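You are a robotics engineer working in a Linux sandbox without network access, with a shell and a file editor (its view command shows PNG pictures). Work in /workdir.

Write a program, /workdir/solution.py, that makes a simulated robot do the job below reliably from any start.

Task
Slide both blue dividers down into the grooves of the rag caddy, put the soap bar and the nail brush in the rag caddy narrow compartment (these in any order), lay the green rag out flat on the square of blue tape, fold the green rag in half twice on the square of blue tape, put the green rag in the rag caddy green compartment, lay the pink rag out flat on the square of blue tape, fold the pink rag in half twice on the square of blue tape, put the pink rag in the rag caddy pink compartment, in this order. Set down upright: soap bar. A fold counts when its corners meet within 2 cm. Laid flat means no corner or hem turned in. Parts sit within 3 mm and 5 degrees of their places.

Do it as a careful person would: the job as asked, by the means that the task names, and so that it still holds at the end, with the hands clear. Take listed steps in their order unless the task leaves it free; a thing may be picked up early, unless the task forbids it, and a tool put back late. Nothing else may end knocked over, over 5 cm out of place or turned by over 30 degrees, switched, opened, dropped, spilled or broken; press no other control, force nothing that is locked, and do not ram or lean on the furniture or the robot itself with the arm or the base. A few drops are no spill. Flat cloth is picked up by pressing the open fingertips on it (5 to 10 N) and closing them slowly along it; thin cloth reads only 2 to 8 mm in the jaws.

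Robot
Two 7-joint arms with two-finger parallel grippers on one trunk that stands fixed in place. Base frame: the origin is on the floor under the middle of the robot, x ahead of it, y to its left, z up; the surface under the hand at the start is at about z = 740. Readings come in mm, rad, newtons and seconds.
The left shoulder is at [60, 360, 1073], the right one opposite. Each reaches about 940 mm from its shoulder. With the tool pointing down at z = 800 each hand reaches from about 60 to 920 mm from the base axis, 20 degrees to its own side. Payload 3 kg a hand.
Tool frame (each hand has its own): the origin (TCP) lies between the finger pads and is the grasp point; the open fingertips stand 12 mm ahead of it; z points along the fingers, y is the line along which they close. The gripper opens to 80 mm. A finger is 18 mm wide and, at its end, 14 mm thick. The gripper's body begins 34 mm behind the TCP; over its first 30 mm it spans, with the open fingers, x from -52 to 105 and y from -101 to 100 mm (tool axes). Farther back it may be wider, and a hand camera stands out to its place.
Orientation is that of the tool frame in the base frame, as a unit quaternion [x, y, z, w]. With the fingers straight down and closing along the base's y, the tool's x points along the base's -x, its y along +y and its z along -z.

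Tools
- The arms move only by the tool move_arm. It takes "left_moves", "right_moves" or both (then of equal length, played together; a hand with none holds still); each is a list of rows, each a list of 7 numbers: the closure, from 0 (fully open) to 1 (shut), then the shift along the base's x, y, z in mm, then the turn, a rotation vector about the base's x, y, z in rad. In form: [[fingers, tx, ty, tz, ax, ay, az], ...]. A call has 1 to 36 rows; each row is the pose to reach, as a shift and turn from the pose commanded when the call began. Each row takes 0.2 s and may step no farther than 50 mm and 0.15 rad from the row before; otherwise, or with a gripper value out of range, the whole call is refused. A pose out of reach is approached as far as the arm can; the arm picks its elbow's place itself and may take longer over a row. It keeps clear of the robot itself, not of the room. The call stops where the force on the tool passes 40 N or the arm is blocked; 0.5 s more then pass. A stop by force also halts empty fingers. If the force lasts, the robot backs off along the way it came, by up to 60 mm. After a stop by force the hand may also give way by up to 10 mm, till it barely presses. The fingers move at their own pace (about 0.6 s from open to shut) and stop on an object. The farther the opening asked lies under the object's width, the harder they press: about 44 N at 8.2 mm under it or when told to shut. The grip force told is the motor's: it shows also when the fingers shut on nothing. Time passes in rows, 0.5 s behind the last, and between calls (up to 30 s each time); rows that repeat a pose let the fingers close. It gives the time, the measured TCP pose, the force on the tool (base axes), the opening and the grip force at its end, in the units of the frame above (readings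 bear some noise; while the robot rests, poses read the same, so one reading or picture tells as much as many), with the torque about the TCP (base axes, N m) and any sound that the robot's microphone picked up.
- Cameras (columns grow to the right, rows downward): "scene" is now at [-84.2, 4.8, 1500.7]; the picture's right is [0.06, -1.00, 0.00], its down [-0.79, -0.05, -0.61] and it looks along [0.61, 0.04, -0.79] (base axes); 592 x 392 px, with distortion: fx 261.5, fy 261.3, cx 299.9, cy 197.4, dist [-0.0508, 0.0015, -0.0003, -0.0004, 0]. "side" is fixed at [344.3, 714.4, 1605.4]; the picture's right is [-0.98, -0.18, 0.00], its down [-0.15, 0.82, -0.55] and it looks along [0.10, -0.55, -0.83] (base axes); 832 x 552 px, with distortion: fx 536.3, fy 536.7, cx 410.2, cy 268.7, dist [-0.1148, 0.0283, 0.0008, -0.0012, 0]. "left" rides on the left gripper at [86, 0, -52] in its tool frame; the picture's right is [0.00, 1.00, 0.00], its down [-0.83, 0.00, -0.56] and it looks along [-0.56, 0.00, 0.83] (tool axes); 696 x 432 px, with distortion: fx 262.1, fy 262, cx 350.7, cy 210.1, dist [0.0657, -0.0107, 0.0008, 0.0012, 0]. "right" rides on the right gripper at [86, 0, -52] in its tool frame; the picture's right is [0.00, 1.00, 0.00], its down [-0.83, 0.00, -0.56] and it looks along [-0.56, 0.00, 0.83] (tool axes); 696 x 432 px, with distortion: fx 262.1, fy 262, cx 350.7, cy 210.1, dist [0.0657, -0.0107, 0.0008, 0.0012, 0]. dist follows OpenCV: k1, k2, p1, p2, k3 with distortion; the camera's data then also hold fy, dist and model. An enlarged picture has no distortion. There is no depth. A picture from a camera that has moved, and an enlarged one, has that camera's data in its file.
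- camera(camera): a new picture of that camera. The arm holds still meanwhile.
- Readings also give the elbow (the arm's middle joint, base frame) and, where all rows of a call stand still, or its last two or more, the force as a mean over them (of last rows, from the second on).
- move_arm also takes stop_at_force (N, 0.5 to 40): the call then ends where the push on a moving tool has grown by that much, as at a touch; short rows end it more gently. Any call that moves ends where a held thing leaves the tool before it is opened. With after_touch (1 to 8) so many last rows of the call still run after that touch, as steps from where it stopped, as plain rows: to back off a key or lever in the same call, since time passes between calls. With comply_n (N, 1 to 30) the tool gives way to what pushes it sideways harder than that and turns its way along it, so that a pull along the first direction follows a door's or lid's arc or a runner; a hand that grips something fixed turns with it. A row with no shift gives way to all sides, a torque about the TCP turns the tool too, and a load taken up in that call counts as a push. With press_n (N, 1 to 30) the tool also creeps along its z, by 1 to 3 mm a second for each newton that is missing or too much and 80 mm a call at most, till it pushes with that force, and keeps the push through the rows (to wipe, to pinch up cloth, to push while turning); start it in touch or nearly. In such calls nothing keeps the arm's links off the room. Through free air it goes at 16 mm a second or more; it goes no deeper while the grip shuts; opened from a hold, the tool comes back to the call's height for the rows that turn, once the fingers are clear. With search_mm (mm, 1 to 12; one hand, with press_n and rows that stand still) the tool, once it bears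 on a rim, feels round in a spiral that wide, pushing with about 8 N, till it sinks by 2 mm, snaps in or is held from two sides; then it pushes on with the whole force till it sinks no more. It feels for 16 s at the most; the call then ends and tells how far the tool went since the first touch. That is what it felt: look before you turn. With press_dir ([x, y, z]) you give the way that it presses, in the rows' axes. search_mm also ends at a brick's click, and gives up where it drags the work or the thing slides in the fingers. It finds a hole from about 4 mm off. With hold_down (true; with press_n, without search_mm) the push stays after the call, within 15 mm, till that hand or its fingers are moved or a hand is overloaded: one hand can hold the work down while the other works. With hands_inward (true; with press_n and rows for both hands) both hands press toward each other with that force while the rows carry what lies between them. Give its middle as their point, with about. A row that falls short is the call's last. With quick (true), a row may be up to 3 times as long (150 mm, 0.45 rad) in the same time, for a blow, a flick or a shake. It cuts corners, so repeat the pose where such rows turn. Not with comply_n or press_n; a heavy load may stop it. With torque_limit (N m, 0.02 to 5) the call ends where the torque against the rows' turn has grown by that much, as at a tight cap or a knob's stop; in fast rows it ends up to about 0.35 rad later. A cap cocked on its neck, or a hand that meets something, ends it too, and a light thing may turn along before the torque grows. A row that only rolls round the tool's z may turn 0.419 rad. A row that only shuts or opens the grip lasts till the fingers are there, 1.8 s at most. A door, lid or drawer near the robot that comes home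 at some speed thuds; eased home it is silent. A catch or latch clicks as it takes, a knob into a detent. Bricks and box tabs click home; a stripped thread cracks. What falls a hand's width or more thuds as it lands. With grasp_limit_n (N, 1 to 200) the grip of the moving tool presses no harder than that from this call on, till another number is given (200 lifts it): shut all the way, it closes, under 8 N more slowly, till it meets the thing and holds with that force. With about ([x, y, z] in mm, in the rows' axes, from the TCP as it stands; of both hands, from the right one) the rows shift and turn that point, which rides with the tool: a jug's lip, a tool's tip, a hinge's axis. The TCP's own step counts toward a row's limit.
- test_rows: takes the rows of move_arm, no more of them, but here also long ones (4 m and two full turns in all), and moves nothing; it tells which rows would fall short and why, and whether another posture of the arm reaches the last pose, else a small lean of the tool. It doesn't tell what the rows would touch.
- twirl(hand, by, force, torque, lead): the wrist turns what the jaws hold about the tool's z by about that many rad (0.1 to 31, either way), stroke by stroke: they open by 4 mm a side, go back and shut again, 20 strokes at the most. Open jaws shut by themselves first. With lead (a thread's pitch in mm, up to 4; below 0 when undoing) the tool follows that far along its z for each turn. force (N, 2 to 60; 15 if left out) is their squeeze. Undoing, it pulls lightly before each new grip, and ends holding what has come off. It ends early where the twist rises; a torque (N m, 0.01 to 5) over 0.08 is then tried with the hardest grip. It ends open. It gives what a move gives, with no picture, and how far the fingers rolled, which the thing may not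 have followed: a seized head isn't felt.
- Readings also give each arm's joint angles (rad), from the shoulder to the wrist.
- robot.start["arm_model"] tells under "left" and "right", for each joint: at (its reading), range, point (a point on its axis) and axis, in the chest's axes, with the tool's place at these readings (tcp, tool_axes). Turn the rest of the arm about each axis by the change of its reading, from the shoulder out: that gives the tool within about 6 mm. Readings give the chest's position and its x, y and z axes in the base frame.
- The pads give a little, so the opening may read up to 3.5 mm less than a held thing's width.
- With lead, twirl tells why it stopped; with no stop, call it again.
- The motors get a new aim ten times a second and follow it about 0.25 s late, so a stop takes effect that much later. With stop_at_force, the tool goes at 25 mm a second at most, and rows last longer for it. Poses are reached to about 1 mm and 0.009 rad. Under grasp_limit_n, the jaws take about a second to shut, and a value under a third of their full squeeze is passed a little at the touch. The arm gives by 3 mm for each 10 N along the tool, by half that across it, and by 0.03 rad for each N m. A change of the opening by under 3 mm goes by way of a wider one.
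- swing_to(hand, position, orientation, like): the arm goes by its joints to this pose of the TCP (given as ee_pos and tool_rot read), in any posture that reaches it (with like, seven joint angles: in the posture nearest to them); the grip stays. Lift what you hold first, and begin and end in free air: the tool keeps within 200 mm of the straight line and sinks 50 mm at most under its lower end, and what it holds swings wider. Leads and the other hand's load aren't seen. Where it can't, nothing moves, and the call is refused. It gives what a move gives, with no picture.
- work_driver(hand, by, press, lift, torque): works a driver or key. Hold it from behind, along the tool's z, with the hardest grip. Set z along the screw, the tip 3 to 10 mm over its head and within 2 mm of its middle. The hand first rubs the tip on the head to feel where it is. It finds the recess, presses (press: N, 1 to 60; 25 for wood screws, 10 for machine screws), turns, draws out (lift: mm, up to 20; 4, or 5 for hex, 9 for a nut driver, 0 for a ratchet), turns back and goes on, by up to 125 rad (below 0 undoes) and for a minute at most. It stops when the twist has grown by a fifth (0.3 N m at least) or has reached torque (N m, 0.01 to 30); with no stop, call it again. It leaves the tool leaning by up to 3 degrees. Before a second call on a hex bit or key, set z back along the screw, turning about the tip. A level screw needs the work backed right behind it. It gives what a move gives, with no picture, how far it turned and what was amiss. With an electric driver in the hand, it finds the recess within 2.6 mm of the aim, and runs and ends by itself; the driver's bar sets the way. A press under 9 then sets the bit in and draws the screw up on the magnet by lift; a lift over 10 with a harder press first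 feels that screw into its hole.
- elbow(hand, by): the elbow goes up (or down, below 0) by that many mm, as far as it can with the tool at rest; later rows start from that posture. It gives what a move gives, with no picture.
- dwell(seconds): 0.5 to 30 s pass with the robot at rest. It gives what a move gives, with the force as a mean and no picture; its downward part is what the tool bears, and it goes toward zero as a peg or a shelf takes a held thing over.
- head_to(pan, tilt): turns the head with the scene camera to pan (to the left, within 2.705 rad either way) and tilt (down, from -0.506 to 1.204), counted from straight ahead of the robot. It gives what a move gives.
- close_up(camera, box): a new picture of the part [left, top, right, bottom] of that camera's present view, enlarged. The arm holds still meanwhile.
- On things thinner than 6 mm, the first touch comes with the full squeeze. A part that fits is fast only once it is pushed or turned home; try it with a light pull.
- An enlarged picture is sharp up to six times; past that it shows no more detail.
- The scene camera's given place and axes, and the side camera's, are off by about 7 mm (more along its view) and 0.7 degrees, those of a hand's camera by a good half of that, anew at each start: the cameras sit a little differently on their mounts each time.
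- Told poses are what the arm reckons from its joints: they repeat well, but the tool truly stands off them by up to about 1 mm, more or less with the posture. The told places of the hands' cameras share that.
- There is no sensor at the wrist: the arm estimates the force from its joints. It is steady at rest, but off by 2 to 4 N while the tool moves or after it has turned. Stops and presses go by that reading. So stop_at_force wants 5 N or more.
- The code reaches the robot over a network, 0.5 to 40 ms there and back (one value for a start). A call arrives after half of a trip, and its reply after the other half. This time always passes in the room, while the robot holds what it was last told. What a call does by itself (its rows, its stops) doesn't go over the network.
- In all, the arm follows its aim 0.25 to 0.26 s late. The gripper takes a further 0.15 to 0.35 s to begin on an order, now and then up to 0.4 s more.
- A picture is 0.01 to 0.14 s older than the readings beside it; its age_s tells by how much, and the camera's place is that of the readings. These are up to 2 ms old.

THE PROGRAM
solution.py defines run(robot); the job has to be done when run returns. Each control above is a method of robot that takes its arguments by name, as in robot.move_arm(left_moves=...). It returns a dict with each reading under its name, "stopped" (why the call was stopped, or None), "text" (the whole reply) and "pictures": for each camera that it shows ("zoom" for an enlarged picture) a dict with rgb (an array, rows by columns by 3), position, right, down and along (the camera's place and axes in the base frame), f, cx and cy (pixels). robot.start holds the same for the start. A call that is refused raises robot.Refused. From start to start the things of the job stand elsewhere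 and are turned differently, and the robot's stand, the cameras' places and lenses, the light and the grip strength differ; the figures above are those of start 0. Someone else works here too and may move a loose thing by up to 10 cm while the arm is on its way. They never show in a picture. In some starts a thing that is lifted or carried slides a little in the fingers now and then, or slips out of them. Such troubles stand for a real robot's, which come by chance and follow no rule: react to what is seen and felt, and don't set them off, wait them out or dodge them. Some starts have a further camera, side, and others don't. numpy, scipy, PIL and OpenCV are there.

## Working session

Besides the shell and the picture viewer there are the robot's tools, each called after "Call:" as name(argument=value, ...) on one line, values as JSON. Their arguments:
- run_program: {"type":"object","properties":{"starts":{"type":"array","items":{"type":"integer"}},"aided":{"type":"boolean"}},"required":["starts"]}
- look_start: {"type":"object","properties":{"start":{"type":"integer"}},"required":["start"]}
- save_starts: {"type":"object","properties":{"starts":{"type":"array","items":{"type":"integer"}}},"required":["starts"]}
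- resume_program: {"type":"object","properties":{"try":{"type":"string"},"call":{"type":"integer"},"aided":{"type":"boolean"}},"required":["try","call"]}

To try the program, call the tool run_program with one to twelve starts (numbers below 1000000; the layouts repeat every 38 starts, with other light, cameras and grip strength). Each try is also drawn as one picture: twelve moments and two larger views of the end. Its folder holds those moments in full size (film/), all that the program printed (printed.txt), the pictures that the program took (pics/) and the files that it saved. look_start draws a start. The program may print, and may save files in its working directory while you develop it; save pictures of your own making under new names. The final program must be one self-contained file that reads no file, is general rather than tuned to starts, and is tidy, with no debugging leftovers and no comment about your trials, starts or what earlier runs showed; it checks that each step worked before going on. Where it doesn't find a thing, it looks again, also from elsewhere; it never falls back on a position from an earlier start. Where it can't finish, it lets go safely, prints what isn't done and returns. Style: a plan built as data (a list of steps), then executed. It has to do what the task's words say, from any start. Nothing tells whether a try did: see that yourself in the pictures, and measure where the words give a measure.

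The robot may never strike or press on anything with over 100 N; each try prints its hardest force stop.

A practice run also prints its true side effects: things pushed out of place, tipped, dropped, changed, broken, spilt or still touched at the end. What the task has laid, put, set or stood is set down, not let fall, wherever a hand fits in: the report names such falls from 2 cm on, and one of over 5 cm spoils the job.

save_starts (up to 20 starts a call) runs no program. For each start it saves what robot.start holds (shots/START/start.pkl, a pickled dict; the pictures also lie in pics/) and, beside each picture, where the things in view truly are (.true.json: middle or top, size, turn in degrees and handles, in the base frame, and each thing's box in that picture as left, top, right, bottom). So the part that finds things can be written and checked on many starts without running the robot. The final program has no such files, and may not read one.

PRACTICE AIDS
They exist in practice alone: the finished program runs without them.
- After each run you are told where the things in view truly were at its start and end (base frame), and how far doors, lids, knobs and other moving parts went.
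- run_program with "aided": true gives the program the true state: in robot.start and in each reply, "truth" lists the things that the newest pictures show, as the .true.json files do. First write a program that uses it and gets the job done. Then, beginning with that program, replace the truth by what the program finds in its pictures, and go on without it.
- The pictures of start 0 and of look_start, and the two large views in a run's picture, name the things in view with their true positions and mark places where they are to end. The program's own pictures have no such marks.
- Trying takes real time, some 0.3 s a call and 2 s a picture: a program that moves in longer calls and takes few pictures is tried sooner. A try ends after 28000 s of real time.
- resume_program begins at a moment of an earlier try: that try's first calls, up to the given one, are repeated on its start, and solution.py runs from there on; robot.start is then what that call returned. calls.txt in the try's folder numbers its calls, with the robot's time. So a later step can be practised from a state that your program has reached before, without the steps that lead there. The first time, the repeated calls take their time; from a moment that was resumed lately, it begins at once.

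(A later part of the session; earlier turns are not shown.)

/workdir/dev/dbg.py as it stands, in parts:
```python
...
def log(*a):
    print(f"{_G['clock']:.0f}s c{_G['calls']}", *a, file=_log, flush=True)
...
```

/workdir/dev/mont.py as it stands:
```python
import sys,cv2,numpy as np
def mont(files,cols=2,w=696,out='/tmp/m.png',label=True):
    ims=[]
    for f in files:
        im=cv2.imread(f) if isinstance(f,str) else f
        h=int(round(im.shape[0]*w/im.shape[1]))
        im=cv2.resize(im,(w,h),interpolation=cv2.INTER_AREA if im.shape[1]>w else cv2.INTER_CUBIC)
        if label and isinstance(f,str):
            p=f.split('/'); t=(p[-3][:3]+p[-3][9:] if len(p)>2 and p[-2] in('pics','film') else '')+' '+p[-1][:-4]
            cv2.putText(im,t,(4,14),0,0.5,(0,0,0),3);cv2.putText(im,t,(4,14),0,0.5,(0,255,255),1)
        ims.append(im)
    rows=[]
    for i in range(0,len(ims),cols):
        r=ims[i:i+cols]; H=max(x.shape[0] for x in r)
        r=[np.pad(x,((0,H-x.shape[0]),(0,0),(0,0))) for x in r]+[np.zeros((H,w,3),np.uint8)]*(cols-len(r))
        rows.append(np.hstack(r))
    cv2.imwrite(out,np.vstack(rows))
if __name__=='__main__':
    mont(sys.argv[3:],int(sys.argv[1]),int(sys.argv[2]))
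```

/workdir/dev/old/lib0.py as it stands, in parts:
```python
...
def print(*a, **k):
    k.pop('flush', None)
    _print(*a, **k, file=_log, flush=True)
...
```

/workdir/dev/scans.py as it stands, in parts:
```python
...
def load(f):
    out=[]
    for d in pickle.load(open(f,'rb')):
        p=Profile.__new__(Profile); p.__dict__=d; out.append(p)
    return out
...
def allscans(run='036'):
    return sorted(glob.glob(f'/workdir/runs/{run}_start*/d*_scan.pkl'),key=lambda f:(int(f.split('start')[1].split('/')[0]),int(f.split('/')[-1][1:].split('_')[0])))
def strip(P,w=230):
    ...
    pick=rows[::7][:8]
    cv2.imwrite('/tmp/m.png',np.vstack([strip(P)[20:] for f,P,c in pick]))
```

```bash
cd /workdir/dev; cat p7_c_flat.py p7_d_fold.py; cat tr2.py lg.py res.sh res_run.py xlib.py
```

```text
# ---------------------------------------------------------------- laying a rag out flat


def lay(rig, end, sense, hang, z):
    """Lays the cloth that hangs between the hands down along x, the hands leading in the given sense up to end."""
    ramp = ((-hang - 74, hang + 12, 48), (-hang + 36, hang - 38, 35), (-14, 35, 35), (0, z - TABLE, 8))
    paths = {h: [Aim((end + sense * dx, None, TABLE + dz), pace=pace) for dx, dz, pace in ramp] for h in HANDS}
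    carry(rig, {h: [Aim((end + sense * ramp[0][0], None, TABLE + hang + 35), gentle=True)] for h in HANDS}, rest=2)
    carry(rig, paths)


def hem_grips(hem, sense):
    """Where the hands pinch a hem's corners so that the rag trails them when they lay it in the given sense."""
    a, b = hem
    along = unit(b - a)
    spots = [a + 17 * along + 24 * left_of(along), b - 17 * along + 24 * left_of(along)][::-sense]
    slant = wrap(bearing(spots[0] - spots[1]) - QUARTER)
    return {hand: (xy, facing(hand) + slant) for hand, xy in zip(HANDS, spots)}, slant


def relay(job, hems):
    """Lifts the rag by the corners of a hem and lays it on the square, or first away from the robot. False if it cannot."""
    rig = job.rig
    choices = []
    for hem, sense in itertools.product(hems, (-1, 1)):
        grips, slant = hem_grips(hem, sense)
        if abs(slant) < 1.75 and all(reaches(h, xy, 272, STRETCHED) and wrist_room(h, xy, yaw) > 0.2
                                     for h, (xy, yaw) in grips.items()):
            choices.append((abs(slant) + 2 * sense, sense, grips))
    if not choices:
        return False
    _, sense, grips = min(choices, key=lambda choice: choice[0])
    log('relay sense', sense, {h: (g[0], round(g[1], 2)) for h, g in grips.items()})  #D
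    pinch(rig, grips, 30)
    left, right = (grips[hand][0] for hand in HANDS)
    half, slant = norm(left - right) / 2, wrap(bearing(left - right) - QUARTER)
    x, y = job.station()
    start, goal = np.r_[(left + right) / 2, slant], vec(x + 130 if sense < 0 else 470, y, 0)
    shares = ((0.0, 50, 20), (0.25, 150, 35), (0.5, 240, 40), (0.75, 295, 40), (1.0, 305, 40))
    poses = [(start + share * (goal - start), dz, pace) for share, dz, pace in shares]
    carry(rig, {h: [Aim(at(to_world(p, vec(0, SIGN[h] * half)), TABLE + dz), facing(h) + p[2], pace=pace)
                    for p, dz, pace in poses] for h in HANDS}, rest=3)
    dbg_side(rig, at(goal, TABLE + 305))  #D
    lay(rig, x - RAG / 2 + 24 if sense < 0 else 720, sense, RAG - 16, TOUCH)
    open_hands(rig, HANDS, 32)
    return True


def spread_corners(job, outline):
    """The four corners, counterclockwise from the near left one, if they lie open and straight on the square."""
    corners = np.array([point for _, point in outline.clean_corners()])
    if len(corners) != 4 or outline.area < 0.92 * RAG ** 2:
        return None
    corners = np.roll(corners, -np.argmax((corners - outline.centre) @ (-1, 1)), axis=0)
    slant = wrap(bearing(corners[0] + corners[3] - corners[1] - corners[2]) - QUARTER)
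    return corners if abs(slant) < 0.2 and np.abs(to_own(job.square, corners)).max() < TAPE_OUTER else None


def diagonals_of(corners):
    """The ends of the diagonals, the left one first; the shorter diagonal comes first."""
    return sorted([corners[[0, 2]], corners[[3, 1]]], key=lambda ends: norm(ends[0] - ends[1]))


def smooth(rig, corners):
    """Draws out the ends of the rag's shorter diagonal, which takes out skew and ridges."""
    ends = dict(zip(HANDS, diagonals_of(corners)[0]))
    diagonal = ends["left"] - ends["right"]
    way, pull = unit(diagonal), np.clip((DIAGONAL - norm(diagonal)) / 2 + 1, 3, 14)
    spots = {h: ends[h] - SIGN[h] * 24 * way for h in HANDS}
    hover(rig, {h: (spots[h], facing(h)) for h in HANDS}, TOUCH + 16, 6)
    rig.move({h: [Aim(at(spots[h], TOUCH), pace=8)] for h in HANDS}, rest=1)
    rig.move({h: [Aim(at(spots[h] + SIGN[h] * pull * way, TOUCH), pace=3)] for h in HANDS}, rest=1)
    rig.move({h: [height(TOUCH + 25, pace=15)] for h in HANDS})


def lay_flat(job, colour):
    """Works on the rag till it lies flat and square on the tape. Returns its corners."""
    pulls = 0
    for attempt in range(_G.get("tries", 24)):
        outline = see_rag(job, colour)
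        corners, hems = spread_corners(job, outline), outline.clean_hems()
        dbg_outline(outline, colour, corners, hems)  #D
        if corners is not None:
            short, long = (norm(a - b) for a, b in diagonals_of(corners))
            log('diagonals', round(short, 1), round(long, 1))  #D
            whole = len(hems) == 4 and outline.area > 0.955 * RAG ** 2
            if whole and short > DIAGONAL - 7 - 2 * pulls and long - short < 5 + pulls:
                return corners
            if pulls < 4:
                smooth(job.rig, corners)
                pulls += 1
                continue
        pulls = 0
        try:
            if not relay(job, hems):
                open_in_air(job, outline, colour, attempt)
            job.rags[colour] = job.work_area()
        except Dropped:
            log('DROPPED', job.rig.width('left'), job.rig.width('right'))  #D
            set_down_cloth(job)
            del job.rags[colour]
    raise Trouble(f"the {colour} rag does not come to lie flat")


# ---------------------------------------------------------------- folding a rag and stowing it

HALF = RAG / 2


def seen_by_hand(job, hand, colour, centre, span, z):
    """The outline of the rag, or of as much of it as a hand's camera shows, taken at the height z."""
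    top = TopView(job.rig.look(hand), centre - span, centre + span, TABLE + z, 0.7)
    mask = rag_mask(job, top, colour)
    if mask.sum() < 8000:
        raise Dropped
    return Outline(top, mask)


def side_grips(corners):
    """Where the hands pinch a flat rag in the middle of its left and right hems."""
    ends = {"left": (corners[0] + corners[3]) / 2, "right": (corners[1] + corners[2]) / 2}
    across = unit(ends["left"] - ends["right"])
    return {h: (ends[h] - SIGN[h] * 18 * across, facing(h) + wrap(bearing(across) - QUARTER)) for h in HANDS}


def fold_once(job, colour, corners):
    """Lifts the flat rag along its middle line and lays it down doubled, with its hems away from the robot."""
    rig = job.rig
    rig.move({h: [Aim(at(eased(h, xy), TABLE + 190), yaw, 0, 0, 30)] for h, (xy, yaw) in side_grips(corners).items()}, rest=1)
    for hand, pair in zip(HANDS, ((0, 3), (1, 2))):
        found = [p for _, p in seen_by_hand(job, hand, colour, corners.mean(axis=0), 190, 1.5).clean_corners()]
        for k in pair:
            nearest = min(found, key=lambda p: norm(p - corners[k]), default=corners[k] + 20)
            if norm(nearest - corners[k]) > 12:
                raise Dropped
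            dbg_corner(colour, corners[k], nearest)  #D
            corners[k] = nearest
    grips = side_grips(corners)
    half = norm(grips["left"][0] - grips["right"][0]) / 2
    pinch(rig, grips, 30)
    x, y = max(job.square[0], 440), job.station()[1]
    carry(rig, {h: [height(TABLE + 60, pace=25), height(TABLE + 155, pace=40),
                    Aim((x + 160, y + SIGN[h] * half, TABLE + 150), facing(h))] for h in HANDS})
    ramp = ((160, 132, 48), (60, 85, 30), (-45, 32, 30), (-55, 25, 10))
    carry(rig, {h: [Aim((x + dx, None, TABLE + dz), pace=pace) for dx, dz, pace in ramp] for h in HANDS})
    rig.move({h: [Aim(gap=20)] for h in HANDS})
    rig.move({h: [Aim((x - 75, None, TABLE + 50), pace=15), height(TABLE + 120)] for h in HANDS})
    job.rags[colour] = rectangle(HALF / 2 + 20, HALF, (x, y))


def hem_of_strip(job, colour):
    """The middle of the doubled rag's far edge and that edge's slant, as a pose."""
    outline = see_rag(job, colour)
    far = outline.edge[(outline.edge[:, 0] > outline.centre[0] + 25) & (np.abs(outline.edge[:, 1] - outline.centre[1]) < 105)]
    slant = -math.atan(np.polyfit(far[:, 1], far[:, 0], 1)[0])
    pose = np.r_[far.mean(axis=0), slant]
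    own = to_own(pose, outline.body)
    sides = np.percentile(own[(own[:, 0] > -45) & (own[:, 0] < -5), 1], (1, 99))
    dbg_strip(outline, colour, pose, own, sides)  #D
    return np.r_[to_world(pose, vec(0, sides.mean())), slant]


def fold_again(job, colour, hem):
    """Lifts the doubled rag along its short middle line and lays it down in four layers, with the fold to the left."""
    rig = job.rig
    insets = {"left": -108.0, "right": -20.0}
    yaws = {"left": 0.0, "right": math.pi}
    pinch(rig, {h: (to_world(hem, vec(insets[h], 0)), yaws[h] + hem[2]) for h in HANDS}, 56, -0.38, 2.0)
    y = job.square[1]
    carry(rig, {h: [height(TABLE + 60, pace=25), height(TABLE + 148, pace=35),
                    Aim((hem[0] + insets[h], y - 130, None), yaws[h], roll=-SIGN[h] * 0.5, pace=30)] for h in HANDS}, rest=2)
    ramp = ((-130, 134, 0.5), (20, 102, 0.5), (80, 70, 0.45), (110, 32, 0.1))
    carry(rig, {h: [Aim((None, y + dy, TABLE + dz), roll=-SIGN[h] * roll, pace=25) for dy, dz, roll in ramp] for h in HANDS})
    rig.move({h: [Aim(gap=24)] for h in HANDS})
    rig.move({h: [height(TABLE + 80, roll=0, pace=20),
                  Aim((hem[0] + insets[h] - SIGN[h] * 44, y + 90 + SIGN[h] * 150, TABLE + 190))] for h in HANDS})
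    job.rags[colour] = rectangle(HALF / 2, HALF / 2, (hem[0] - 64, y + 52))


def see_pack(job, colour):
    """The twice folded rag from straight above."""
    rig = job.rig
    centre = see_rag(job, colour).centre
    rig.travel("left", centre + (50, 0), TABLE + 150, 0.0, -0.38, gap=80)
    outline = seen_by_hand(job, "left", colour, centre, 120, 8)
    dbg_pack(outline, colour)  #D
    return outline


def stow(job, colour, pack):
    """Takes the folded rag at its fold, draws it over the caddy's wall and lets it down in its compartment."""
    rig, caddy = job.rig, job.caddy
    locate(job, caddy, "left")
    grip = vec(np.mean(pack.extent(vec(1, 0))), pack.extent(vec(0, 1))[1] + 2.5)
    rig.travel("left", grip, TABLE + 35, 0.0, 0.0, -0.06, 41)
    rig.go("left", height(TOUCH + 1, pace=6), rest=1)
    rig.go("left", Aim(gap=0))
    say(rig, 'pack pinched', 'left')  #D
    middle = caddy.spot((0, MATS[colour]))

    def ease(way):
        yaw = easy_yaw("left", middle, bearing(way) - QUARTER, 2 * math.pi)
        spots = [middle - 135 * way, middle + 60 * way]
        return min(min(200 * wrist_room("left", xy, yaw), reach_of("left", xy) - 300, 820 - reach_of("left", xy), 90)
                   for xy in spots) - 10 * abs(yaw), yaw, way

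    _, yaw, way = max((ease(side * heading(caddy.pose[2])) for side in (-1, 1)), key=lambda choice: choice[0])
    start = middle - 135 * way
    carry(rig, {"left": [Aim((None, grip[1] - 30, TABLE + 80), roll=0, pace=25), Aim((None, grip[1] - 60, TABLE + 165), pace=30),
                         height(TABLE + 205), Aim(at(start, TABLE + 205), yaw, gentle=True), height(TABLE + 155, pace=25)]}, rest=2)
    ramp = ((-110, 145), (-40, 105), (20, 85), (58, 60), (60, 32))
    carry(rig, {"left": [Aim(at(middle + s * way, TABLE + dz), pace=20) for s, dz in ramp]})
    rig.go("left", Aim(at(middle + 54 * way, TABLE + 32), gap=18))
    rig.go("left", height(TABLE + 90, pace=25), height(TABLE + 160, gap=80), rest=1)
    keep([rig.look('left')], 'stowed'); dbg_spread('STOWED', colour, caddy.pose, (0, MATS[colour]))  #D
    del job.rags[colour]


def fold(job, colour, corners):
    fold_once(job, colour, corners)
    fold_again(job, colour, hem_of_strip(job, colour))
    return see_pack(job, colour)
import sys,re,glob
for d in sorted(glob.glob(f'/workdir/runs/{sys.argv[1]}_start*'),key=lambda d:int(d.split('start')[1])):
    out=''
    for l in open(d+'/log.txt'):
        c=l.split()[1] if l[0].isdigit() else ''
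        if '=====' in l: out+='\n  ['+l.split('===== ')[1].strip()[:14]+']'
        elif m:=re.search(r'OUTLINE area (\S+) corners (\d+) .* hems (\d)',l): out+=f' |{c} {m[1][1:4]}c{m[2]}h{m[3]}'
        elif m:=re.search(r'SCAN length (\d+)',l): out+=f' L{m[1]}'
        elif m:=re.search(r'TOOK \w+ w (\S+).*corners at \[(.*)\]',l): out+=' t'+('('+','.join(m[2].split()[:3])+')' if float(m[1])>.9 else 'X')
        elif m:=re.search(r'relay sense (\S+)',l): out+=' R'+m[1]
        elif m:=re.search(r'diagonals (\S+) (\S+)',l): out+=f' d{float(m[1]):.0f}/{float(m[2]):.0f}'
        elif 'STOP' in l: out+=f' STOP{c}'
        elif 'DROPPED' in l: out+=f' DROP{c}'
        elif 'FLAT' in l: out+=f' FLAT{c}'
        elif m:=re.search(r'FOLD1 miss (\[.*?\]) (\[.*?\])',l): out+=' F1'+re.sub(r'\s+',' ',m[1]+m[2])
        elif m:=re.search(r'(FOLD2|STOWED) \w+ spread (\S+)',l): out+=f' {m[1]}{c}={m[2]}'
        elif 'TROUBLE' in l or 'Traceback' in l: out+=' TROUBLE'
    print('##',d.split('/')[-1],out)
import sys,re
run,st,a,b=sys.argv[1:5]; pat=sys.argv[5] if len(sys.argv)>5 else ''; w=int(sys.argv[6]) if len(sys.argv)>6 else 170
n=0
for l in open(f'/workdir/runs/{run}_start{st}/log.txt'):
    m=re.match(r'\d+s c(\d+)',l)
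    if m and int(a)<=int(m[1])<=int(b) and re.search(pat,l):
        print(re.sub(r' +',' ',l.rstrip())[:w]); n+=1
        if n>40: print('...'); break
#!/bin/bash
cd /workdir/dev; e=$1; shift; python3 mkres.py "$@" > res_run.py; python3 build.py p1_base.py dbg.py p2_rig.py p3_fit.py p4_cal.py p5_slide.py p6_parts.py $(ls p7_*.py p8_*.py 2>/dev/null) xlib.py $e res_run.py; python3 lint.py
_STATES = {255.4: ('036:0:132', {'fix': {'left': [0.004492151681862002, -0.009130575341425246, 0.004843634761223928, 3.101996218226346, 3.763565666861562, 6.0083833241819615], 'right': [0.0016039118861816638, -0.00023805574878684195, 0.002561108393697244, 0.8693400956932303, -3.0783917131808654, 2.6155741538576773], 'scene': [-0.0021621992387746373, -0.004068484649825848, -0.0028952809634773796, -1.5535334044789786, 2.3123829251756907, -4.237042634441649]}, 'wood': {'left': [0.13012456893920898, -0.2837672233581543], 'right': [0.15146350860595703, -0.29896116256713867], 'scene': [0.1370105743408203, -0.27260875701904297]}, 'posture': {'left': [0.161, -0.129, 0.119, 2.176, 0.017, 1.094, 0.271], 'right': [0.232, -0.188, 0.091, 2.257, 0.019, 1.072, 0.312]}, 'gap': {'left': float(80.0), 'right': float(80.0)}, 'square': [439.6206470291559, -39.639722585364765, 0.003215582934442498], 'things': [([584.1959487765045, 388.62373566222806, 2.0330097208438622], [504.20887295978076, 347.1565768896494, 2.0384629872680167]), ([846.6088005275539, 33.70537469523002, 1.0520924948665622], [609.7120694294684, 72.59429286700284, 0.2755955405701326])]}), 313.4: ('036:2:158', {'fix': {'left': [0.004706589255412701, -0.0010571253733147833, 0.0054523829142139385, -0.110120632370593, -0.2100926912242362, 2.2557035482488224], 'right': [0.0052096464170807814, -0.0016773059332157471, 0.0031352272733228227, -3.5187024992577474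, -1.2837559624010344, -2.6018445876515544], 'scene': [-0.004325480299879177, 0.005212444230498308, 0.02152410261422707, 10.920247388018055, -7.287484042079932, 7.72675371386264]}, 'wood': {'left': [0.1792621612548828, -0.35091638565063477], 'right': [0.21446895599365234, -0.36216115951538086], 'scene': [0.15853357315063477, -0.34435606002807617]}, 'posture': {'left': [0.466, 0.293, 0.103, 1.897, -0.037, 0.953, 0.585], 'right': [0.024, -0.398, 0.01, 2.595, 0.005, 0.944, 0.031]}, 'gap': {'left': float(80.0), 'right': float(24.0)}, 'square': [439.94081783530936, -139.19956978589835, 0.0031987711019719595], 'things': [([457.91200049160335, 326.2880749873531, 3.1315461409105105], [420.6870755562056, 227.05347217870244, 3.126218627321475]), ([835.6166384408094, -301.57156294552976, 0.7112601662404311], [695.5483481757684, -161.67452679454018, 0.7085981421979095])]})}

def run(robot):
    dbg_truth(robot.start)
    job = Job(robot); rig = job.rig
    tag, st = _STATES[min(_STATES, key=lambda t: abs(t - robot.start['clock']))]
    rig.fix = {k: np.array(v) for k, v in st['fix'].items()}; rig.wood = {k: np.array(v) for k, v in st['wood'].items()}
    rig.posture = st['posture']; job.square = np.array(st['square'])
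    rig.gap = {h: (0.0 if rig.reading[h + '_grip_force'] > 5 else rig.width(h)) for h in HANDS}
    for t, (p, h) in zip((job.caddy, job.board), st['things']):
        t.pose, t.home = (None if v is None else np.array(v) for v in (p, h))
    rig.look('scene'); dbg_state(job); _G['states']['local'] = 1 if 0 else None; del _G['states']['local']
    try: exp(job, tag)
    except Exception:
        import traceback; log(traceback.format_exc()); print('CRASH')
    log('done')



def peek(job, colour, tag):
    job.rags[colour] = job.work_area()
    o = see_rag(job, colour); t = _G['truth'][colour + ' rag']; c = np.array(t['own_corners'])
    log('PEEK', tag, f'area {o.area / RAG ** 2:.3f} c{len(o.clean_corners())}', 'sides', np.round(np.linalg.norm(c - np.roll(c, -1, 0), axis=1)).astype(int).tolist(), 'z', (c[:, 2] - 740).astype(int).tolist(), 'top', t['top_z'], 'open', t['lies_open'], c[:, :2].astype(int).tolist())
    dbg_top(o.top, 'outline ' + tag, [], [p for _, p in o.clean_corners()], colour)
    return o, c[:, :2]


def snap(job, hand, xy, yaw, tag, z=45, pitch=0.0):
    rig = job.rig
    rig.travel(hand, xy + 22 * heading(yaw), TABLE + z, yaw, pitch, gap=80)
    rig.look(hand)
    v = rig.zoom(hand, box_corners(vec(25, 25, 5), at(xy, TABLE + 3)))
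    im = np.ascontiguousarray(v.rgb[:, 132:-132, ::-1].astype(np.uint8)); cv2.putText(im, tag, (4, 420), 0, 0.8, (0, 255, 255), 2)
    cv2.imwrite(dbg_name('snap'), im)
```

```bash
cd /workdir/dev; python3 tr2.py 036; cat ik.py ikpose.py | head -80; ls /workdir/runs/036_start9 | head -8; ls /workdir/runs/036_start9/pics | head -24 | tr '\n' ' '; head -c 1500 /workdir/runs/036_start9/calls.txt
```

```text
## 036_start0 
  [square]
  [clear]
  [green] |c46 .25c4h0 STOPc48 L314 t(28,82,144) L327 t(53,70,93) |c105 .56c2h1 R-1 STOPc112 DROPc112 |c120 .96c3h2 R-1 |c132 .97c3h2 R-1 |c144 .97c3h2 R-1 STOPc147 DROPc148 |c158 .36c2h0 L201 t(20,71,79) L326 t(76,87,117) |c218 .61c3h0 STOPc224 DROPc225 STOPc227 |c236 .34c1h0 L289 t(28,84,95) L332 t(62,78,88) |c295 .44c2h0 STOPc301 STOPc303 DROPc303 STOPc305 |c314 .28c1h0 L302 t(34,81,113) L317 t(25,81,150) L327 tX L329 t(52,67,81) |c423 .50c0h0 STOPc429 STOPc431 DROPc431 STOPc433 |c442 .32c2h0 L236 t(17,154,165) L331 t(75,83,120) TROUBLE
## 036_start2 
  [square]
  [clear]
  [green] |c45 .27c4h0 STOPc51 STOPc53 DROPc53 STOPc55 |c64 .34c4h0 L266 t(32,49,122) L323 t(20,82,121) |c124 .71c3h2 R-1 |c135 .92c3h2 R-1 |c146 .96c4h4 d361/371 |c152 .00c4h4 d372/380 STOPc155 |c158 .00c4h4 d375/378 FLATc158 F1[ 5. -1. 8.][ 6. -0. 2.] FOLD2c182=14.2 STOWEDc192=252.8
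  [pink] |c194 .35c3h0 L329 t(26,110,130) L333 t(56,66,119) |c254 .68c2h1 R-1 |c265 .87c3h2 R-1 STOPc267 STOPc270 DROPc272 |c280 .87c3h2 R-1 |c291 .87c3h2 R-1 STOPc294 |c302 .87c3h2 R-1 |c313 .87c3h2 R-1 |c325 .88c3h2 R-1 |c336 .88c3h2 R-1 |c347 .88c3h2 R-1 STOPc350 DROPc351 |c361 .38c1h0 L338 t(61,81,104) |c396 .71c2h0 L284 t(17,84,89) L316 t(20,76,154) L327 t(71,86,104) TROUBLE
## 036_start3 
  [square]
  [clear]
  [green] |c35 .23c1h0 STOPc41 STOPc43 DROPc43 STOPc45 |c54 .27c1h0 L235 t(23,124,137) L280 t(35,62,67) L333 t(59,68,96) |c138 .53c1h0 L302 t(28,76,144) L326 t(86,89,94) |c198 .43c1h0 L314 t(28,67,83) L324 t(62,81,91) |c258 .54c2h1 R-1 STOPc265 DROPc265 |c275 .35c1h0 L239 t(35,54,132) L328 t(69,79,107) |c334 .56c2h1 R-1 |c345 .95c4h4 d357/370 |c351 .99c4h4 d372/373 FLATc351 F1[ 6. 5.1 11. ][4. 0. 3.] FOLD2c375=30.3 DROPc381 |c385 .27c2h0 L172 t(62,81,85) L239 t(22,28,129) L236 t(67,80,237) L242 t(48,72,229) L250 t(44,48,169) L310 t(54,69,103) |c544 .71c0h0 L315 t(25,91,133) L338 t(70,74,90) |c603 .63c2h1 R-1 |c614 .92c4h4 d355/372 |c620 .98c4h4 d373/373 FLATc620 F1[7. 4. 0.][ 4. -1. 1.] FOLD2c644=14.2 DROPc650
  [pink] |c654 .40c1h0 L326 t(19,103,111) L327 t(58,100,103) |c714 .66c2h1 R-1 |c726 .94c3h2 R-1 |c739 .86c3h1 R1 |c750 .93c3h2 R-1 DROPc758 |c767 .93c3h2 R-1 STOPc777 DROPc777 |c787 .94c3h2 R1 |c798 .94c3h2 R-1 STOPc800 STOPc803 DROPc805 STOPc808 |c814 .94c3h2 R-1 STOPc816 DROPc821 STOPc824 STOPc826 |c831 .94c3h2 R-1 STOPc841 DROPc841 |c851 .95c3h2 R-1 DROPc859 STOPc863 |c869 .95c3h1 L301 t(24,81,83) L309 t(30,112,123) L332 t(67,79,84) TROUBLE
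## 036_start4 
  [square]
  [clear]
  [green] |c35 .29c4h0 L288 t(23,76,167) L330 t(68,76,94) |c94 .42c1h0 L334 t(21,127,134) L339 t(56,66,73) |c153 .56c2h1 R-1 |c164 .89c2h1 R-1 |c176 .94c1h0 L320 t(27,81,99) L323 t(76,82,88) |c235 .54c1h0 L301 t(21,127,141) L319 t(60,106,120) |c295 .50c0h0 L322 t(23,125,126) L321 t(93,104,109) |c354 .33c0h0 L310 t(29,140,149) L335 t(76,86,107) |c413 .63c1h0 L297 t(21,110,137) L316 t(20,126,136) L335 t(76,81,106) |c498 .65c1h0 STOPc504 STOPc506 DROPc506 STOPc508 |c517 .31c1h0 L314 t(18,108,126) L338 t(58,70,83) |c577 .37c2h0 L305 t(19,108,172) L332 t(57,87,95) TROUBLE
## 036_start6 
  [square]
  [clear]
  [green] |c45 .27c2h0 L232 t(28,46,169) L291 t(39,56,139) L314 tX L318 tX L319 t(62,72,114) |c177 .60c6h0 L303 t(31,88,145) L311 t(27,91,126) L311 tX L318 tX L321 t(46,75,130) |c307 .74c2h1 R-1 |c318 .93c4h4 d362/368 STOPc321 |c324 .98c4h4 d368/378 |c330 .00c4h4 d375/378 FLATc330 F1[5. 3.1 0. ][7. 1.1 0. ] FOLD2c354=34.7 STOWEDc364=132.7
  [pink] |c366 .37c3h0 L354 t(82,93,122) STOPc395 DROPc395 |c404 .35c1h0 L310 t(20,97,105) L317 t(27,82,153) L326 STOPc479 t(60,80,133) |c488 .67c2h1 R-1 DROPc495 |c503 .65c2h1 R-1 DROPc510 |c518 .65c2h1 R-1 DROPc525 |c533 .65c2h1 R-1 DROPc540 |c548 .64c2h1 R-1 DROPc555 |c563 .64c2h1 R-1 |c577 .97c4h4 d365/371 STOPc580 |c584 .00c4h4 d373/378 FLATc584 F1[7. 0.9 5. ][7. 1.9 1. ] FOLD2c608=12.1 STOWEDc618=80.2
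## 036_start7 
  [square]
  [clear]
  [green] |c44 .25c2h0 STOPc50 STOPc52 DROPc52 STOPc54 |c63 .23c1h0 L226 t(18,57,111) L333 t(62,79,87) |c123 .54c2h0 L284 t(20,103,148) L326 t(80,81,148) |c182 .35c1h0 L322 STOPc204 t(24,122,146) L332 t(60,81,114) |c241 .51c1h0 L323 t(23,97,143) L330 t(60,75,82) |c300 .40c2h0 L278 t(37,125,185) L319 t(20,114,145) L325 t(62,84,110) |c386 .49c1h0 L315 t(19,136,141) L330 t(59,96,97) |c445 .53c0h0 L328 t(19,144,152) L339 t(60,66,69) |c504 .52c0h0 L296 t(17,111,133) L333 t(58,87,114) |c564 .53c0h0 L321 t(25,151,156) L329 t(57,90,103) |c623 .54c0h0 L309 t(22,116,142) L332 t(57,114,134) |c682 .52c1h0 L290 t(33,102,120) L370 t(60,86,114) TROUBLE
## 036_start9 
  [square]
  [clear] STOPc47 STOPc55 STOPc63 STOPc71 STOPc79 STOPc87 TROUBLE
## 036_start10 
  [square]
  [clear]
  [green] |c45 .27c3h0 L288 tX L299 tX L306 t(26,85,167) L320 t(59,69,71) |c151 .50c0h0 L303 t(21,89,128) L328 t(42,58,123) |c210 .43c0h0 L275 t(5,169,173) L309 t(25,153,182) DROPc270 |c278 .30c1h0 STOPc284 DROPc285 STOPc287 |c296 .26c2h0 L262 t(30,71,177) L332 t(69,77,101) |c356 .63c3h1 R-1 |c367 .91c4h3 R-1 STOPc370 |c378 .85c4h2 R-1 |c389 .91c3h2 R-1 |c401 .94c3h2 R-1 |c412 .94c3h2 R-1 STOPc415 STOPc421 |c423 .94c2h1 R-1 STOPc426 TROUBLE
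import pickle,numpy as np,math
from scipy.spatial.transform import Rotation as Rot
from scipy.optimize import least_squares
d=pickle.load(open('/workdir/shots/0/start.pkl','rb'))
M=d['arm_model']; CH=np.array(d['chest position'])
def rod(a,t):
    K=np.array([[0,-a[2],a[1]],[a[2],0,-a[0]],[-a[1],a[0],0]]); return np.eye(3)+math.sin(t)*K+(1-math.cos(t))*K@K
def fk(h,q,full=False):
    m=M[h]; R=np.eye(3); t=np.zeros(3); P=[];A=[]
    for i in range(7):
        a=np.array(m['axis'][i]); a/=np.linalg.norm(a); p=np.array(m['point'][i])
        P.append(R@p+t+CH); A.append(R@a)
        Ri=rod(a,q[i]-m['at'][i]); t=R@(p-Ri@p)+t; R=R@Ri
    out=(R@np.array(m['tcp'])+t+CH, R@np.array(m['tool_axes']).T)
    return out+(np.array(P),np.array(A)) if full else out
def ik(h,p,R,q0=None,n=80):
    lo,hi=np.array(M[h]['range']).T
    q=np.array(M[h]['at'] if q0 is None else q0,float)
    for it in range(n):
        pp,RR,P,A=fk(h,q,True)
        e=np.r_[(p-pp)/300,Rot.from_matrix(R@RR.T).as_rotvec()]
        if np.abs(e).max()<1e-3: break
        J=np.vstack([np.cross(A,pp-P).T/300,A.T])
        for _ in range(3):
            dq=J.T@np.linalg.solve(J@J.T+1e-3*np.eye(6),e)
            bad=((q<=lo+1e-6)&(dq<0))|((q>=hi-1e-6)&(dq>0))
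            if not bad.any(): break
            J[:,bad]=0
        q=np.clip(q+dq*min(1,0.3/np.abs(dq).max()),lo,hi)
    return q,np.linalg.norm(p-pp),np.linalg.norm(e[3:])
if __name__=='__main__':
    D=np.diag([-1.,1,-1])
    for z in (752,800,900,1050,1150,1250):
        ok=[]
        for r in range(140,900,10):
            p=np.array([60+r*0.94,-360+r*0.342,z]); q,e,a=ik('right',p,D)
            if e<1 and a<0.01: ok.append(r)
        print(z,min(ok),max(ok))
    for r in (200,220,240,260,280,300):
        q,e,a=ik('right',np.array([60+r*0.94,-360+r*0.342,752]),D); print(r,q.round(2),round(e,1),round(a,3))
    for tilt in (0,10,20,30,45):
        R=Rot.from_rotvec([0,-math.radians(tilt),0]).as_matrix()@D
        ok=[r for r in range(700,1000,5) if ik('right',np.array([60+r,-360,780]),R)[1]<1]
        print('tilt',tilt,max(ok))
from ik import *
D=np.diag([-1.,1,-1])
def T(v): return Rot.from_rotvec(v).as_matrix()
def att(yaw,pitch,roll): return T([0,0,yaw])@T([roll,0,0])@T([0,pitch,0])@D
def path(h,poses,q=None):
    q=np.array(M[h]['at']); cur=np.array([560,300 if h=='left' else -300,1130,0,0,0.])
    lo,hi=np.array(M[h]['range']).T; out=[]
    for P in poses:
        for s in np.linspace(cur,P,14)[1:]: q,e,a=ik(h,s[:3],att(*s[3:]),q,30)
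        cur=np.array(P,float); m=np.minimum(q-lo,hi-q)
        out.append(f"j{m.argmin()+1}:{m.min():.2f}"+(f" SHORT{e:.0f}" if e>2 else ''))
    return ' '.join(out)
if __name__=='__main__':
    print(np.round(M['left']['range'],2).tolist()); print(np.round(M['left']['at'],2))
    Q=math.pi/2
    for Tx,Ty in ((390,-140),(390,-40),(540,-140),(540,-40)):
        print('T',Tx,Ty)
        for name,a in (('side',Q),('line Lnear',math.pi),('line Rnear',0.)):
            for r in (0.45,-0.45):
                res=[]
                for h,S in (('left',1),('right',-1)):
                    yaw=a-math.pi*(h=='left')
                    back=np.array([math.sin(a),-math.cos(a)])*np.sign(r)
                    ps=[[*(np.array([Tx,Ty])+S*44*np.array([math.cos(a),math.sin(a)])+back*d),z,yaw,-0.38,S*rr] for d,z,rr in ((0,756,0),(130,880,r),(50,825,r),(-50,770,0))]
                    res.append(h[0]+' '+path(h,ps))
                print('  ',name,r,' | '.join(res))
calls.txt
film
film.png
log.txt
pics
printed.txt
solution.py
states.pkl
000_left.json 000_left.png 000_right.json 000_right.png 000_scene.json 000_scene.png 000_side.json 000_side.png 002_left.json 002_left.png 003_right.json 003_right.png 005_left.json 005_left.png 006_right.json 006_right.png 009_left.json 009_left.png 010_right.json 010_right.png 012_zoom.json 012_zoom.png 013_zoom.json 013_zoom.png 1 1.9 s move_arm
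2 1.9 s camera
3 1.9 s camera
4 4.6 s move_arm
5 4.6 s camera
6 4.6 s camera
7 7.0 s move_arm
8 7.0 s camera
9 7.0 s camera
10 11.9 s move_arm
11 11.9 s close_up
12 12.4 s close_up
13 14.1 s close_up
14 15.4 s close_up
15 15.5 s close_up
16 16.6 s close_up
17 16.7 s close_up
18 16.8 s close_up
19 16.9 s close_up
20 18.7 s close_up
21 18.7 s close_up
22 18.8 s close_up
23 22.7 s move_arm
24 22.7 s camera
25 26.4 s move_arm
26 29.1 s move_arm
27 30.4 s move_arm
28 34.5 s move_arm
29 36.6 s move_arm
30 37.7 s move_arm
31 41.2 s move_arm
32 41.2 s camera
33 42.7 s move_arm
34 42.7 s camera
35 46.2 s move_arm
36 49.0 s move_arm
37 50.1 s move_arm
38 51.2 s move_arm
39 52.3 s move_arm
40 53.4 s move_arm
41 56.9 s move_arm
42 56.9 s camera
43 61.7 s move_arm
44 66.4 s move_arm
45 66.4 s camera
46 70.1 s move_arm
47 72.9 s move_arm
48 73.6 s move_arm
49 74.7 s move_arm
50 78.2 s move_arm
51 78.2 s camera
52 80.5 s move_arm
53 80.5 s camera
54 84.1 s move_arm
55 86.8 s move_arm
56 87.5 s move_arm
57 88.7 s move_arm
58 92.2 s move_arm
59 92.2 s camera
60 94.3 s move_arm
61 94.4 s camera
62 98.0 s move_arm
63 100.8 s move_arm
64 101.5 s move_arm
65 102.6 s move_arm
66 106.2 s move_arm
67 106.2 s camera
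68 108.5 s move_arm
69 108.6 s camera
70 112.2 s move_arm
71 115.1 s move_arm
72 115.8 s move_arm
73 117.0 s move_arm
74 120.5 s move_arm
75 120.5 s camera
76 123.0 s move_arm
77 123.0 s camera
78 126.6 s move_arm
79 129.5 s move_arm
80 130.2 s move_arm
81 131.3 s move_ar
```

```bash
cd /workdir/dev; cat pairs.py; cat > t_m.py <<'E'
import glob,pickle,numpy as np,cv2,re,sys
ims=[]
for d in sorted(glob.glob('/workdir/runs/036_start*')):
    fs=sorted(glob.glob(d+'/d*_top.pkl'),key=lambda f:int(re.search(r'd(\d+)_top',f)[1]))
    areas=[float(m[1]) for m in re.finditer(r'OUTLINE area (\S+)',open(d+'/log.txt').read())]
    for f,a in zip(fs,areas):
        if a<0.84 or a>0.975: continue
        o=pickle.load(open(f,'rb')); im=np.ascontiguousarray(o['rgb'][::-1,::-1,::-1])
        for i,c in enumerate(o['truth']):
            p=c[:2]-o['low']; p=(int(im.shape[1]-1-p[1]),int(im.shape[0]-1-p[0])); cv2.circle(im,p,4,(0,0,0),1); cv2.putText(im,f'{c[2]-740:.0f}',(p[0]+5,p[1]),0,.6,(0,0,200),2)
        c=o['truth'][:,:2].mean(0)-o['low']; m=(im.shape[1]-1-c[1],im.shape[0]-1-c[0])
        im=cv2.getRectSubPix(im,(360,360),m); im=cv2.resize(im,(220,220),interpolation=cv2.INTER_AREA)
        cv2.putText(im,d.split('start')[1]+':'+re.search(r'd(\d+)_top',f)[1]+f' {a:.2f}',(3,215),0,.5,(0,255,255),2); ims.append(im)
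print(len(ims))
ims=ims[:40]
while len(ims)%8: ims.append(ims[0]*0)
cv2.imwrite('/tmp/m.png',np.vstack([np.hstack(ims[i:i+8]) for i in range(0,len(ims),8)]))
E
python3 t_m.py
```

```text
import glob,sys,cv2,numpy as np
sys.path.insert(0,'/workdir/dev')
from mont import mont
def files(run,st):
    return sorted(glob.glob(f'/workdir/runs/{run}_start{st}/d*.jpg'),key=lambda f:int(f.split('/')[-1][1:].split('_')[0]))
def sq(f,n=300,tag=''):
    im=cv2.imread(f)
    if 'spread' in f:
        h,w=im.shape[:2]; im=im[:, (w-int(h*1.25))//2:(w+int(h*1.25))//2]
    else:
        hsv=cv2.cvtColor(im,cv2.COLOR_BGR2HSV); m=((hsv[...,0]>35)&(hsv[...,0]<70)|(hsv[...,0]>160)|(hsv[...,0]<3))&(hsv[...,1]>50)
        k,l,s,_=cv2.connectedComponentsWithStats(m.astype(np.uint8))
        if k>1:
            x,y,w,h,_=s[1+np.argmax(s[1:,4])]; c=(x+w//2,y+h//2); r=max(w,h,300)//2+15
            im=cv2.getRectSubPix(im,(2*r,2*r),(float(c[0]),float(c[1])))
    s=n/max(im.shape[:2]); im=cv2.resize(im,None,fx=s,fy=s,interpolation=cv2.INTER_AREA)[:n,:n]
    im=np.pad(im,((0,n-im.shape[0]),(0,n-im.shape[1]),(0,0)))
    cv2.putText(im,tag+f.split('/')[-1][1:-4][:8],(3,12),0,0.42,(0,255,255),1)
    return im
if __name__=='__main__':
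    run=sys.argv[1]; ims=[]
    for a in sys.argv[4:]:
        st,r=a.split(':'); lo,hi=map(int,r.split('-'))
        ims+=[sq(f,int(sys.argv[3])) if 0 else sq(f,int(sys.argv[3]),st+':') for f in files(run,st) if lo<=int(f.split('/')[-1][1:].split('_')[0])<=hi and any(k in f for k in ('spread','outline','strip','pack'))]
    mont(ims,int(sys.argv[2]),int(sys.argv[3]),label=False)
35
```

View /tmp/m.png

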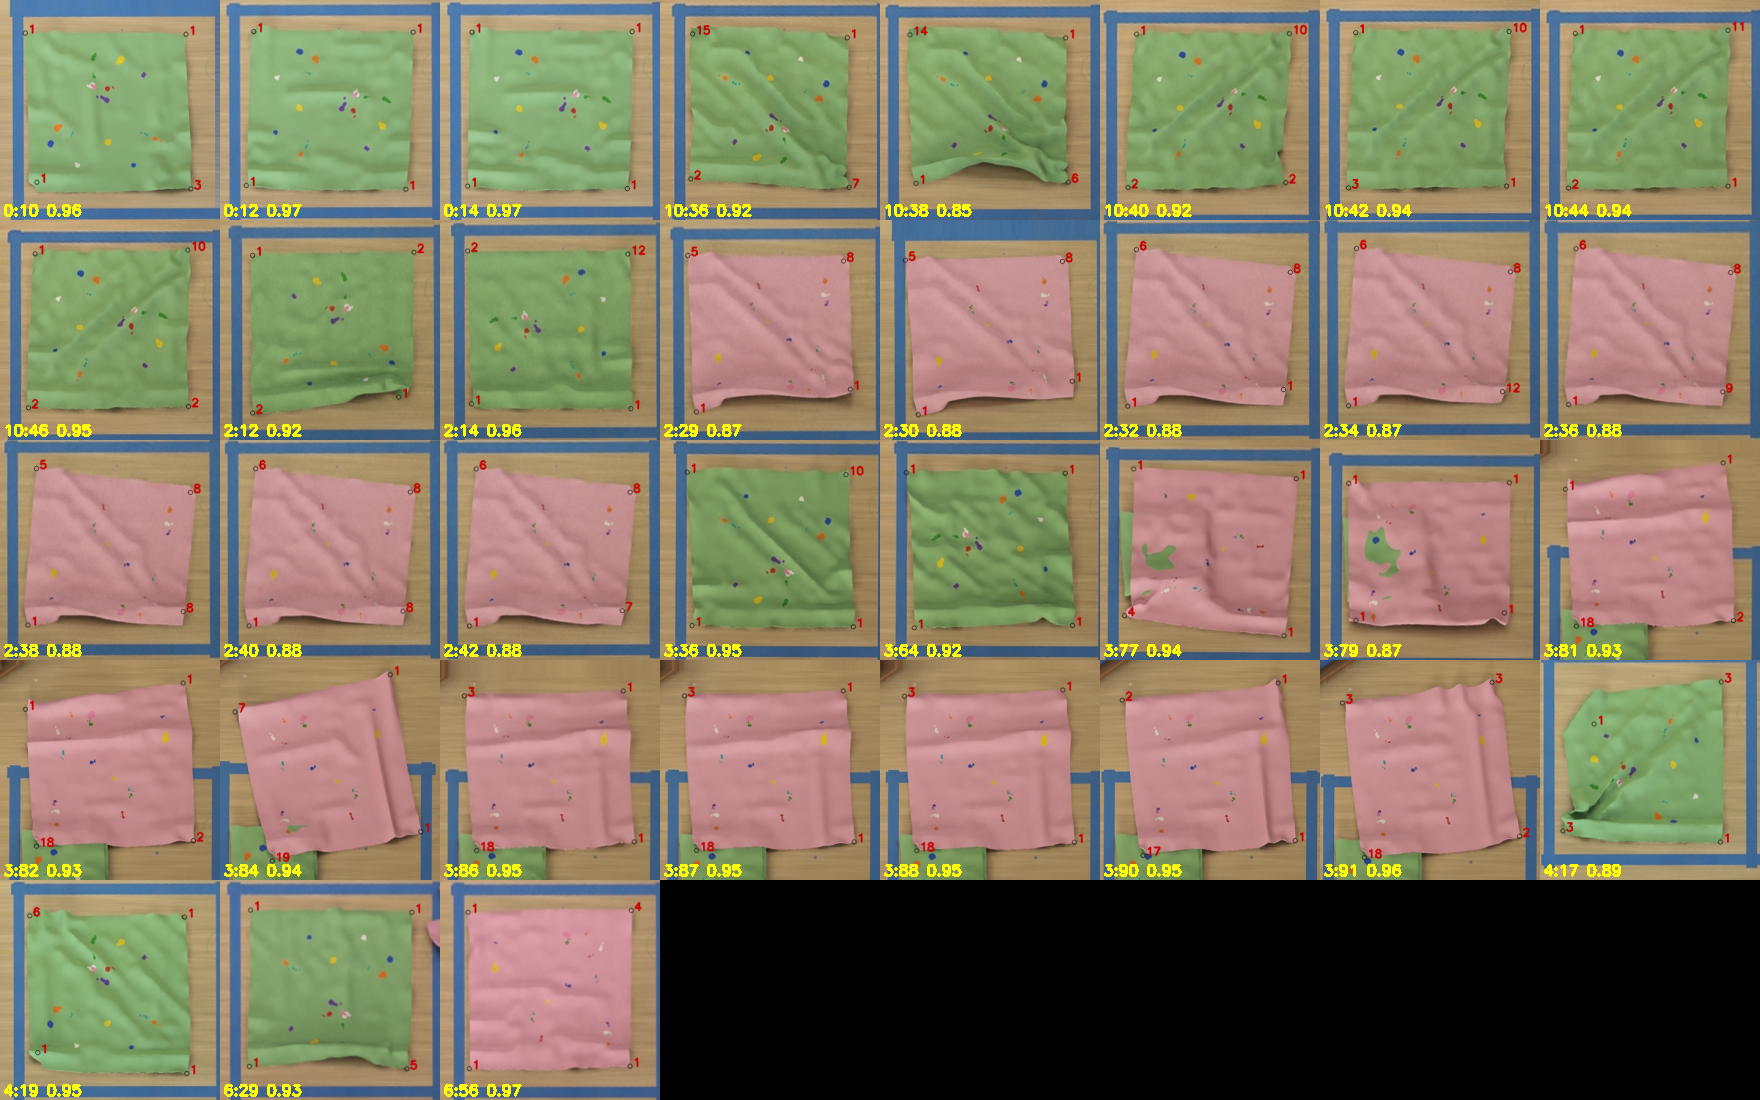

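```bash
cd /workdir/dev; cat off.py offv.py scans.py | head -70; cat > t_air.py <<'E'
import glob,pickle,numpy as np,cv2,re,sys
def airs(run='036'):
    out=[]
    for d in sorted(glob.glob(f'/workdir/runs/{run}_start*')):
        fs=sorted(glob.glob(d+'/d*_top.pkl'),key=lambda f:int(re.search(r'd(\d+)_top',f)[1]))
        L=open(d+'/log.txt').read().split('OUTLINE area ')
        for k,f in enumerate(fs):
            prev=L[k]
            if 'TOOK' in prev and 'DROPPED' not in prev and '=====' not in prev.split('TOOK')[-1]:
                out.append((d.split('start')[1]+':'+re.search(r'd(\d+)_top',f)[1],float(L[k+1][:5]),f))
    return out
if __name__=='__main__':
    ims=[]
    for tag,a,f in airs():
        o=pickle.load(open(f,'rb')); im=np.ascontiguousarray(o['rgb'][::-1,::-1,::-1])
        for i,c in enumerate(o['truth']):
            p=c[:2]-o['low']; p=(int(im.shape[1]-1-p[1]),int(im.shape[0]-1-p[0])); cv2.circle(im,p,5,(0,0,0),2); cv2.putText(im,str(i),(p[0]+5,p[1]),0,.7,(0,0,200),2)
        c=o['truth'][:,:2].mean(0)-o['low']; m=(im.shape[1]-1-c[1],im.shape[0]-1-c[0])
        im=cv2.getRectSubPix(im,(400,330),m); im=cv2.resize(im,(220,182),interpolation=cv2.INTER_AREA)
        cv2.putText(im,tag+f' {a:.2f}',(3,177),0,.5,(0,255,255),2); ims.append(im)
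    print(len(ims))
    while len(ims)%8: ims.append(ims[0]*0)
    cv2.imwrite('/tmp/m.png',np.vstack([np.hstack(ims[i:i+8]) for i in range(0,len(ims),8)]))
E
python3 t_air.py
```

```text
import sys,json,glob,pickle,os,time
sys.path.insert(0,'/workdir'); sys.path.insert(0,'/workdir/dev')
import numpy as np,cv2
from tr import truth
from mont import mont
def loadpic(f):
    p=json.load(open(f[:-4]+'.json')); p['rgb']=cv2.imread(f)[...,::-1].copy(); return p
def start(i): return pickle.load(open(f'/workdir/shots/{i}/start.pkl','rb'))
def topimg(top): return np.ascontiguousarray(np.clip(top.rgb*top.seen[...,None],0,255).astype(np.uint8)[::-1,::-1,::-1])
def toppx(top,P):
    c=top.cells(P); return np.stack([top.seen.shape[1]-1-c[...,1],top.seen.shape[0]-1-c[...,0]],-1)
from off import *
import math
_G={}
for f in ('p1_base','p2_rig','p3_fit','p4_cal','p5_slide','p6_parts'): exec(open(f'/workdir/dev/{f}.py').read())
np.set_printoptions(precision=1,suppress=True,linewidth=200)
def loadviews(f):
    out=[]
    for d in pickle.load(open(f,'rb')):
        v=View(dict(d['view'],rgb=d['rgb']),d.get('camera','x'),np.zeros(6),d['wood']); v.truth=d.get('truth'); out.append(v)
    return out
def tpose(t): return vec(*(t.get('centre') or t['top'])[:2], math.radians(t['yaw']))
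def dp(a,b): return np.r_[a[:2]-b[:2],math.degrees(wrap(a[2]-b[2]))]
G=_G
log=print
def runview(run,name):
    st=pickle.load(open(f'/workdir/runs/{run}/states.pkl','rb')); st=st[max(st)]
    cam='scene' if 'zoom' in name else name.split('_')[1]
    return View(loadpic(f'/workdir/runs/{run}/pics/{name}.png'),cam,np.array(st['fix'][cam]),np.array(st['wood'][cam]))
def bare_job():
    global Rig
    keep=Rig; Rig=lambda r:None
    j=Job(None); Rig=keep
    return j
from offv import *
import glob
for f in ('p7_a_see','p7_b_hang'): exec(open(f'/workdir/dev/{f}.py').read())
def load(f):
    out=[]
    for d in pickle.load(open(f,'rb')):
        p=Profile.__new__(Profile); p.__dict__=d; out.append(p)
    return out
def own_corners(p):
    return to_own(p.pose,np.array(p.truth['own_corners']))
def allscans(run='036'):
    return sorted(glob.glob(f'/workdir/runs/{run}_start*/d*_scan.pkl'),key=lambda f:(int(f.split('start')[1].split('/')[0]),int(f.split('/')[-1][1:].split('_')[0])))
def strip(P,w=230):
    ims=[]
    for p in P:
        im=np.ascontiguousarray(p.rgb[::-1,:,::-1])
        for i,c in enumerate(own_corners(p)):
            s=p.flatten(c); px=(int(s[0]+170),int(p.levels[-1]-s[1]))
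            behind=(to_world(p.pose,c)[:2]-p.pose[:2])@unit(p.pose[:2]-p.eye[:2])
            cv2.circle(im,px,3,(0,0,255) if behind<0 else (255,0,0),1)
        ims.append(im[:,170-w//2:170+w//2])
    return np.hstack(ims)
if __name__=='__main__':
    rows=[]
    for f in allscans():
        P=load(f); c=np.mean([own_corners(p) for p in P],0); c=c[np.argsort(c[:,2])]
        if HANG_Z-c[0,2]<320: continue
        rows.append((f,P,c))
    print(len(rows)); print('drops',np.percentile([HANG_Z-c[1:3,2] for f,P,c in rows],(10,50,90),axis=0).T,'radial',np.percentile([np.linalg.norm(c[1:3,:2],axis=1) for f,P,c in rows],(10,50,90)),'apart',np.percentile([norm(c[1]-c[2]) for f,P,c in rows],(10,25,50,75,90)))
    pick=rows[::7][:8]
    cv2.imwrite('/tmp/m.png',np.vstack([strip(P)[20:] for f,P,c in pick]))
38
```

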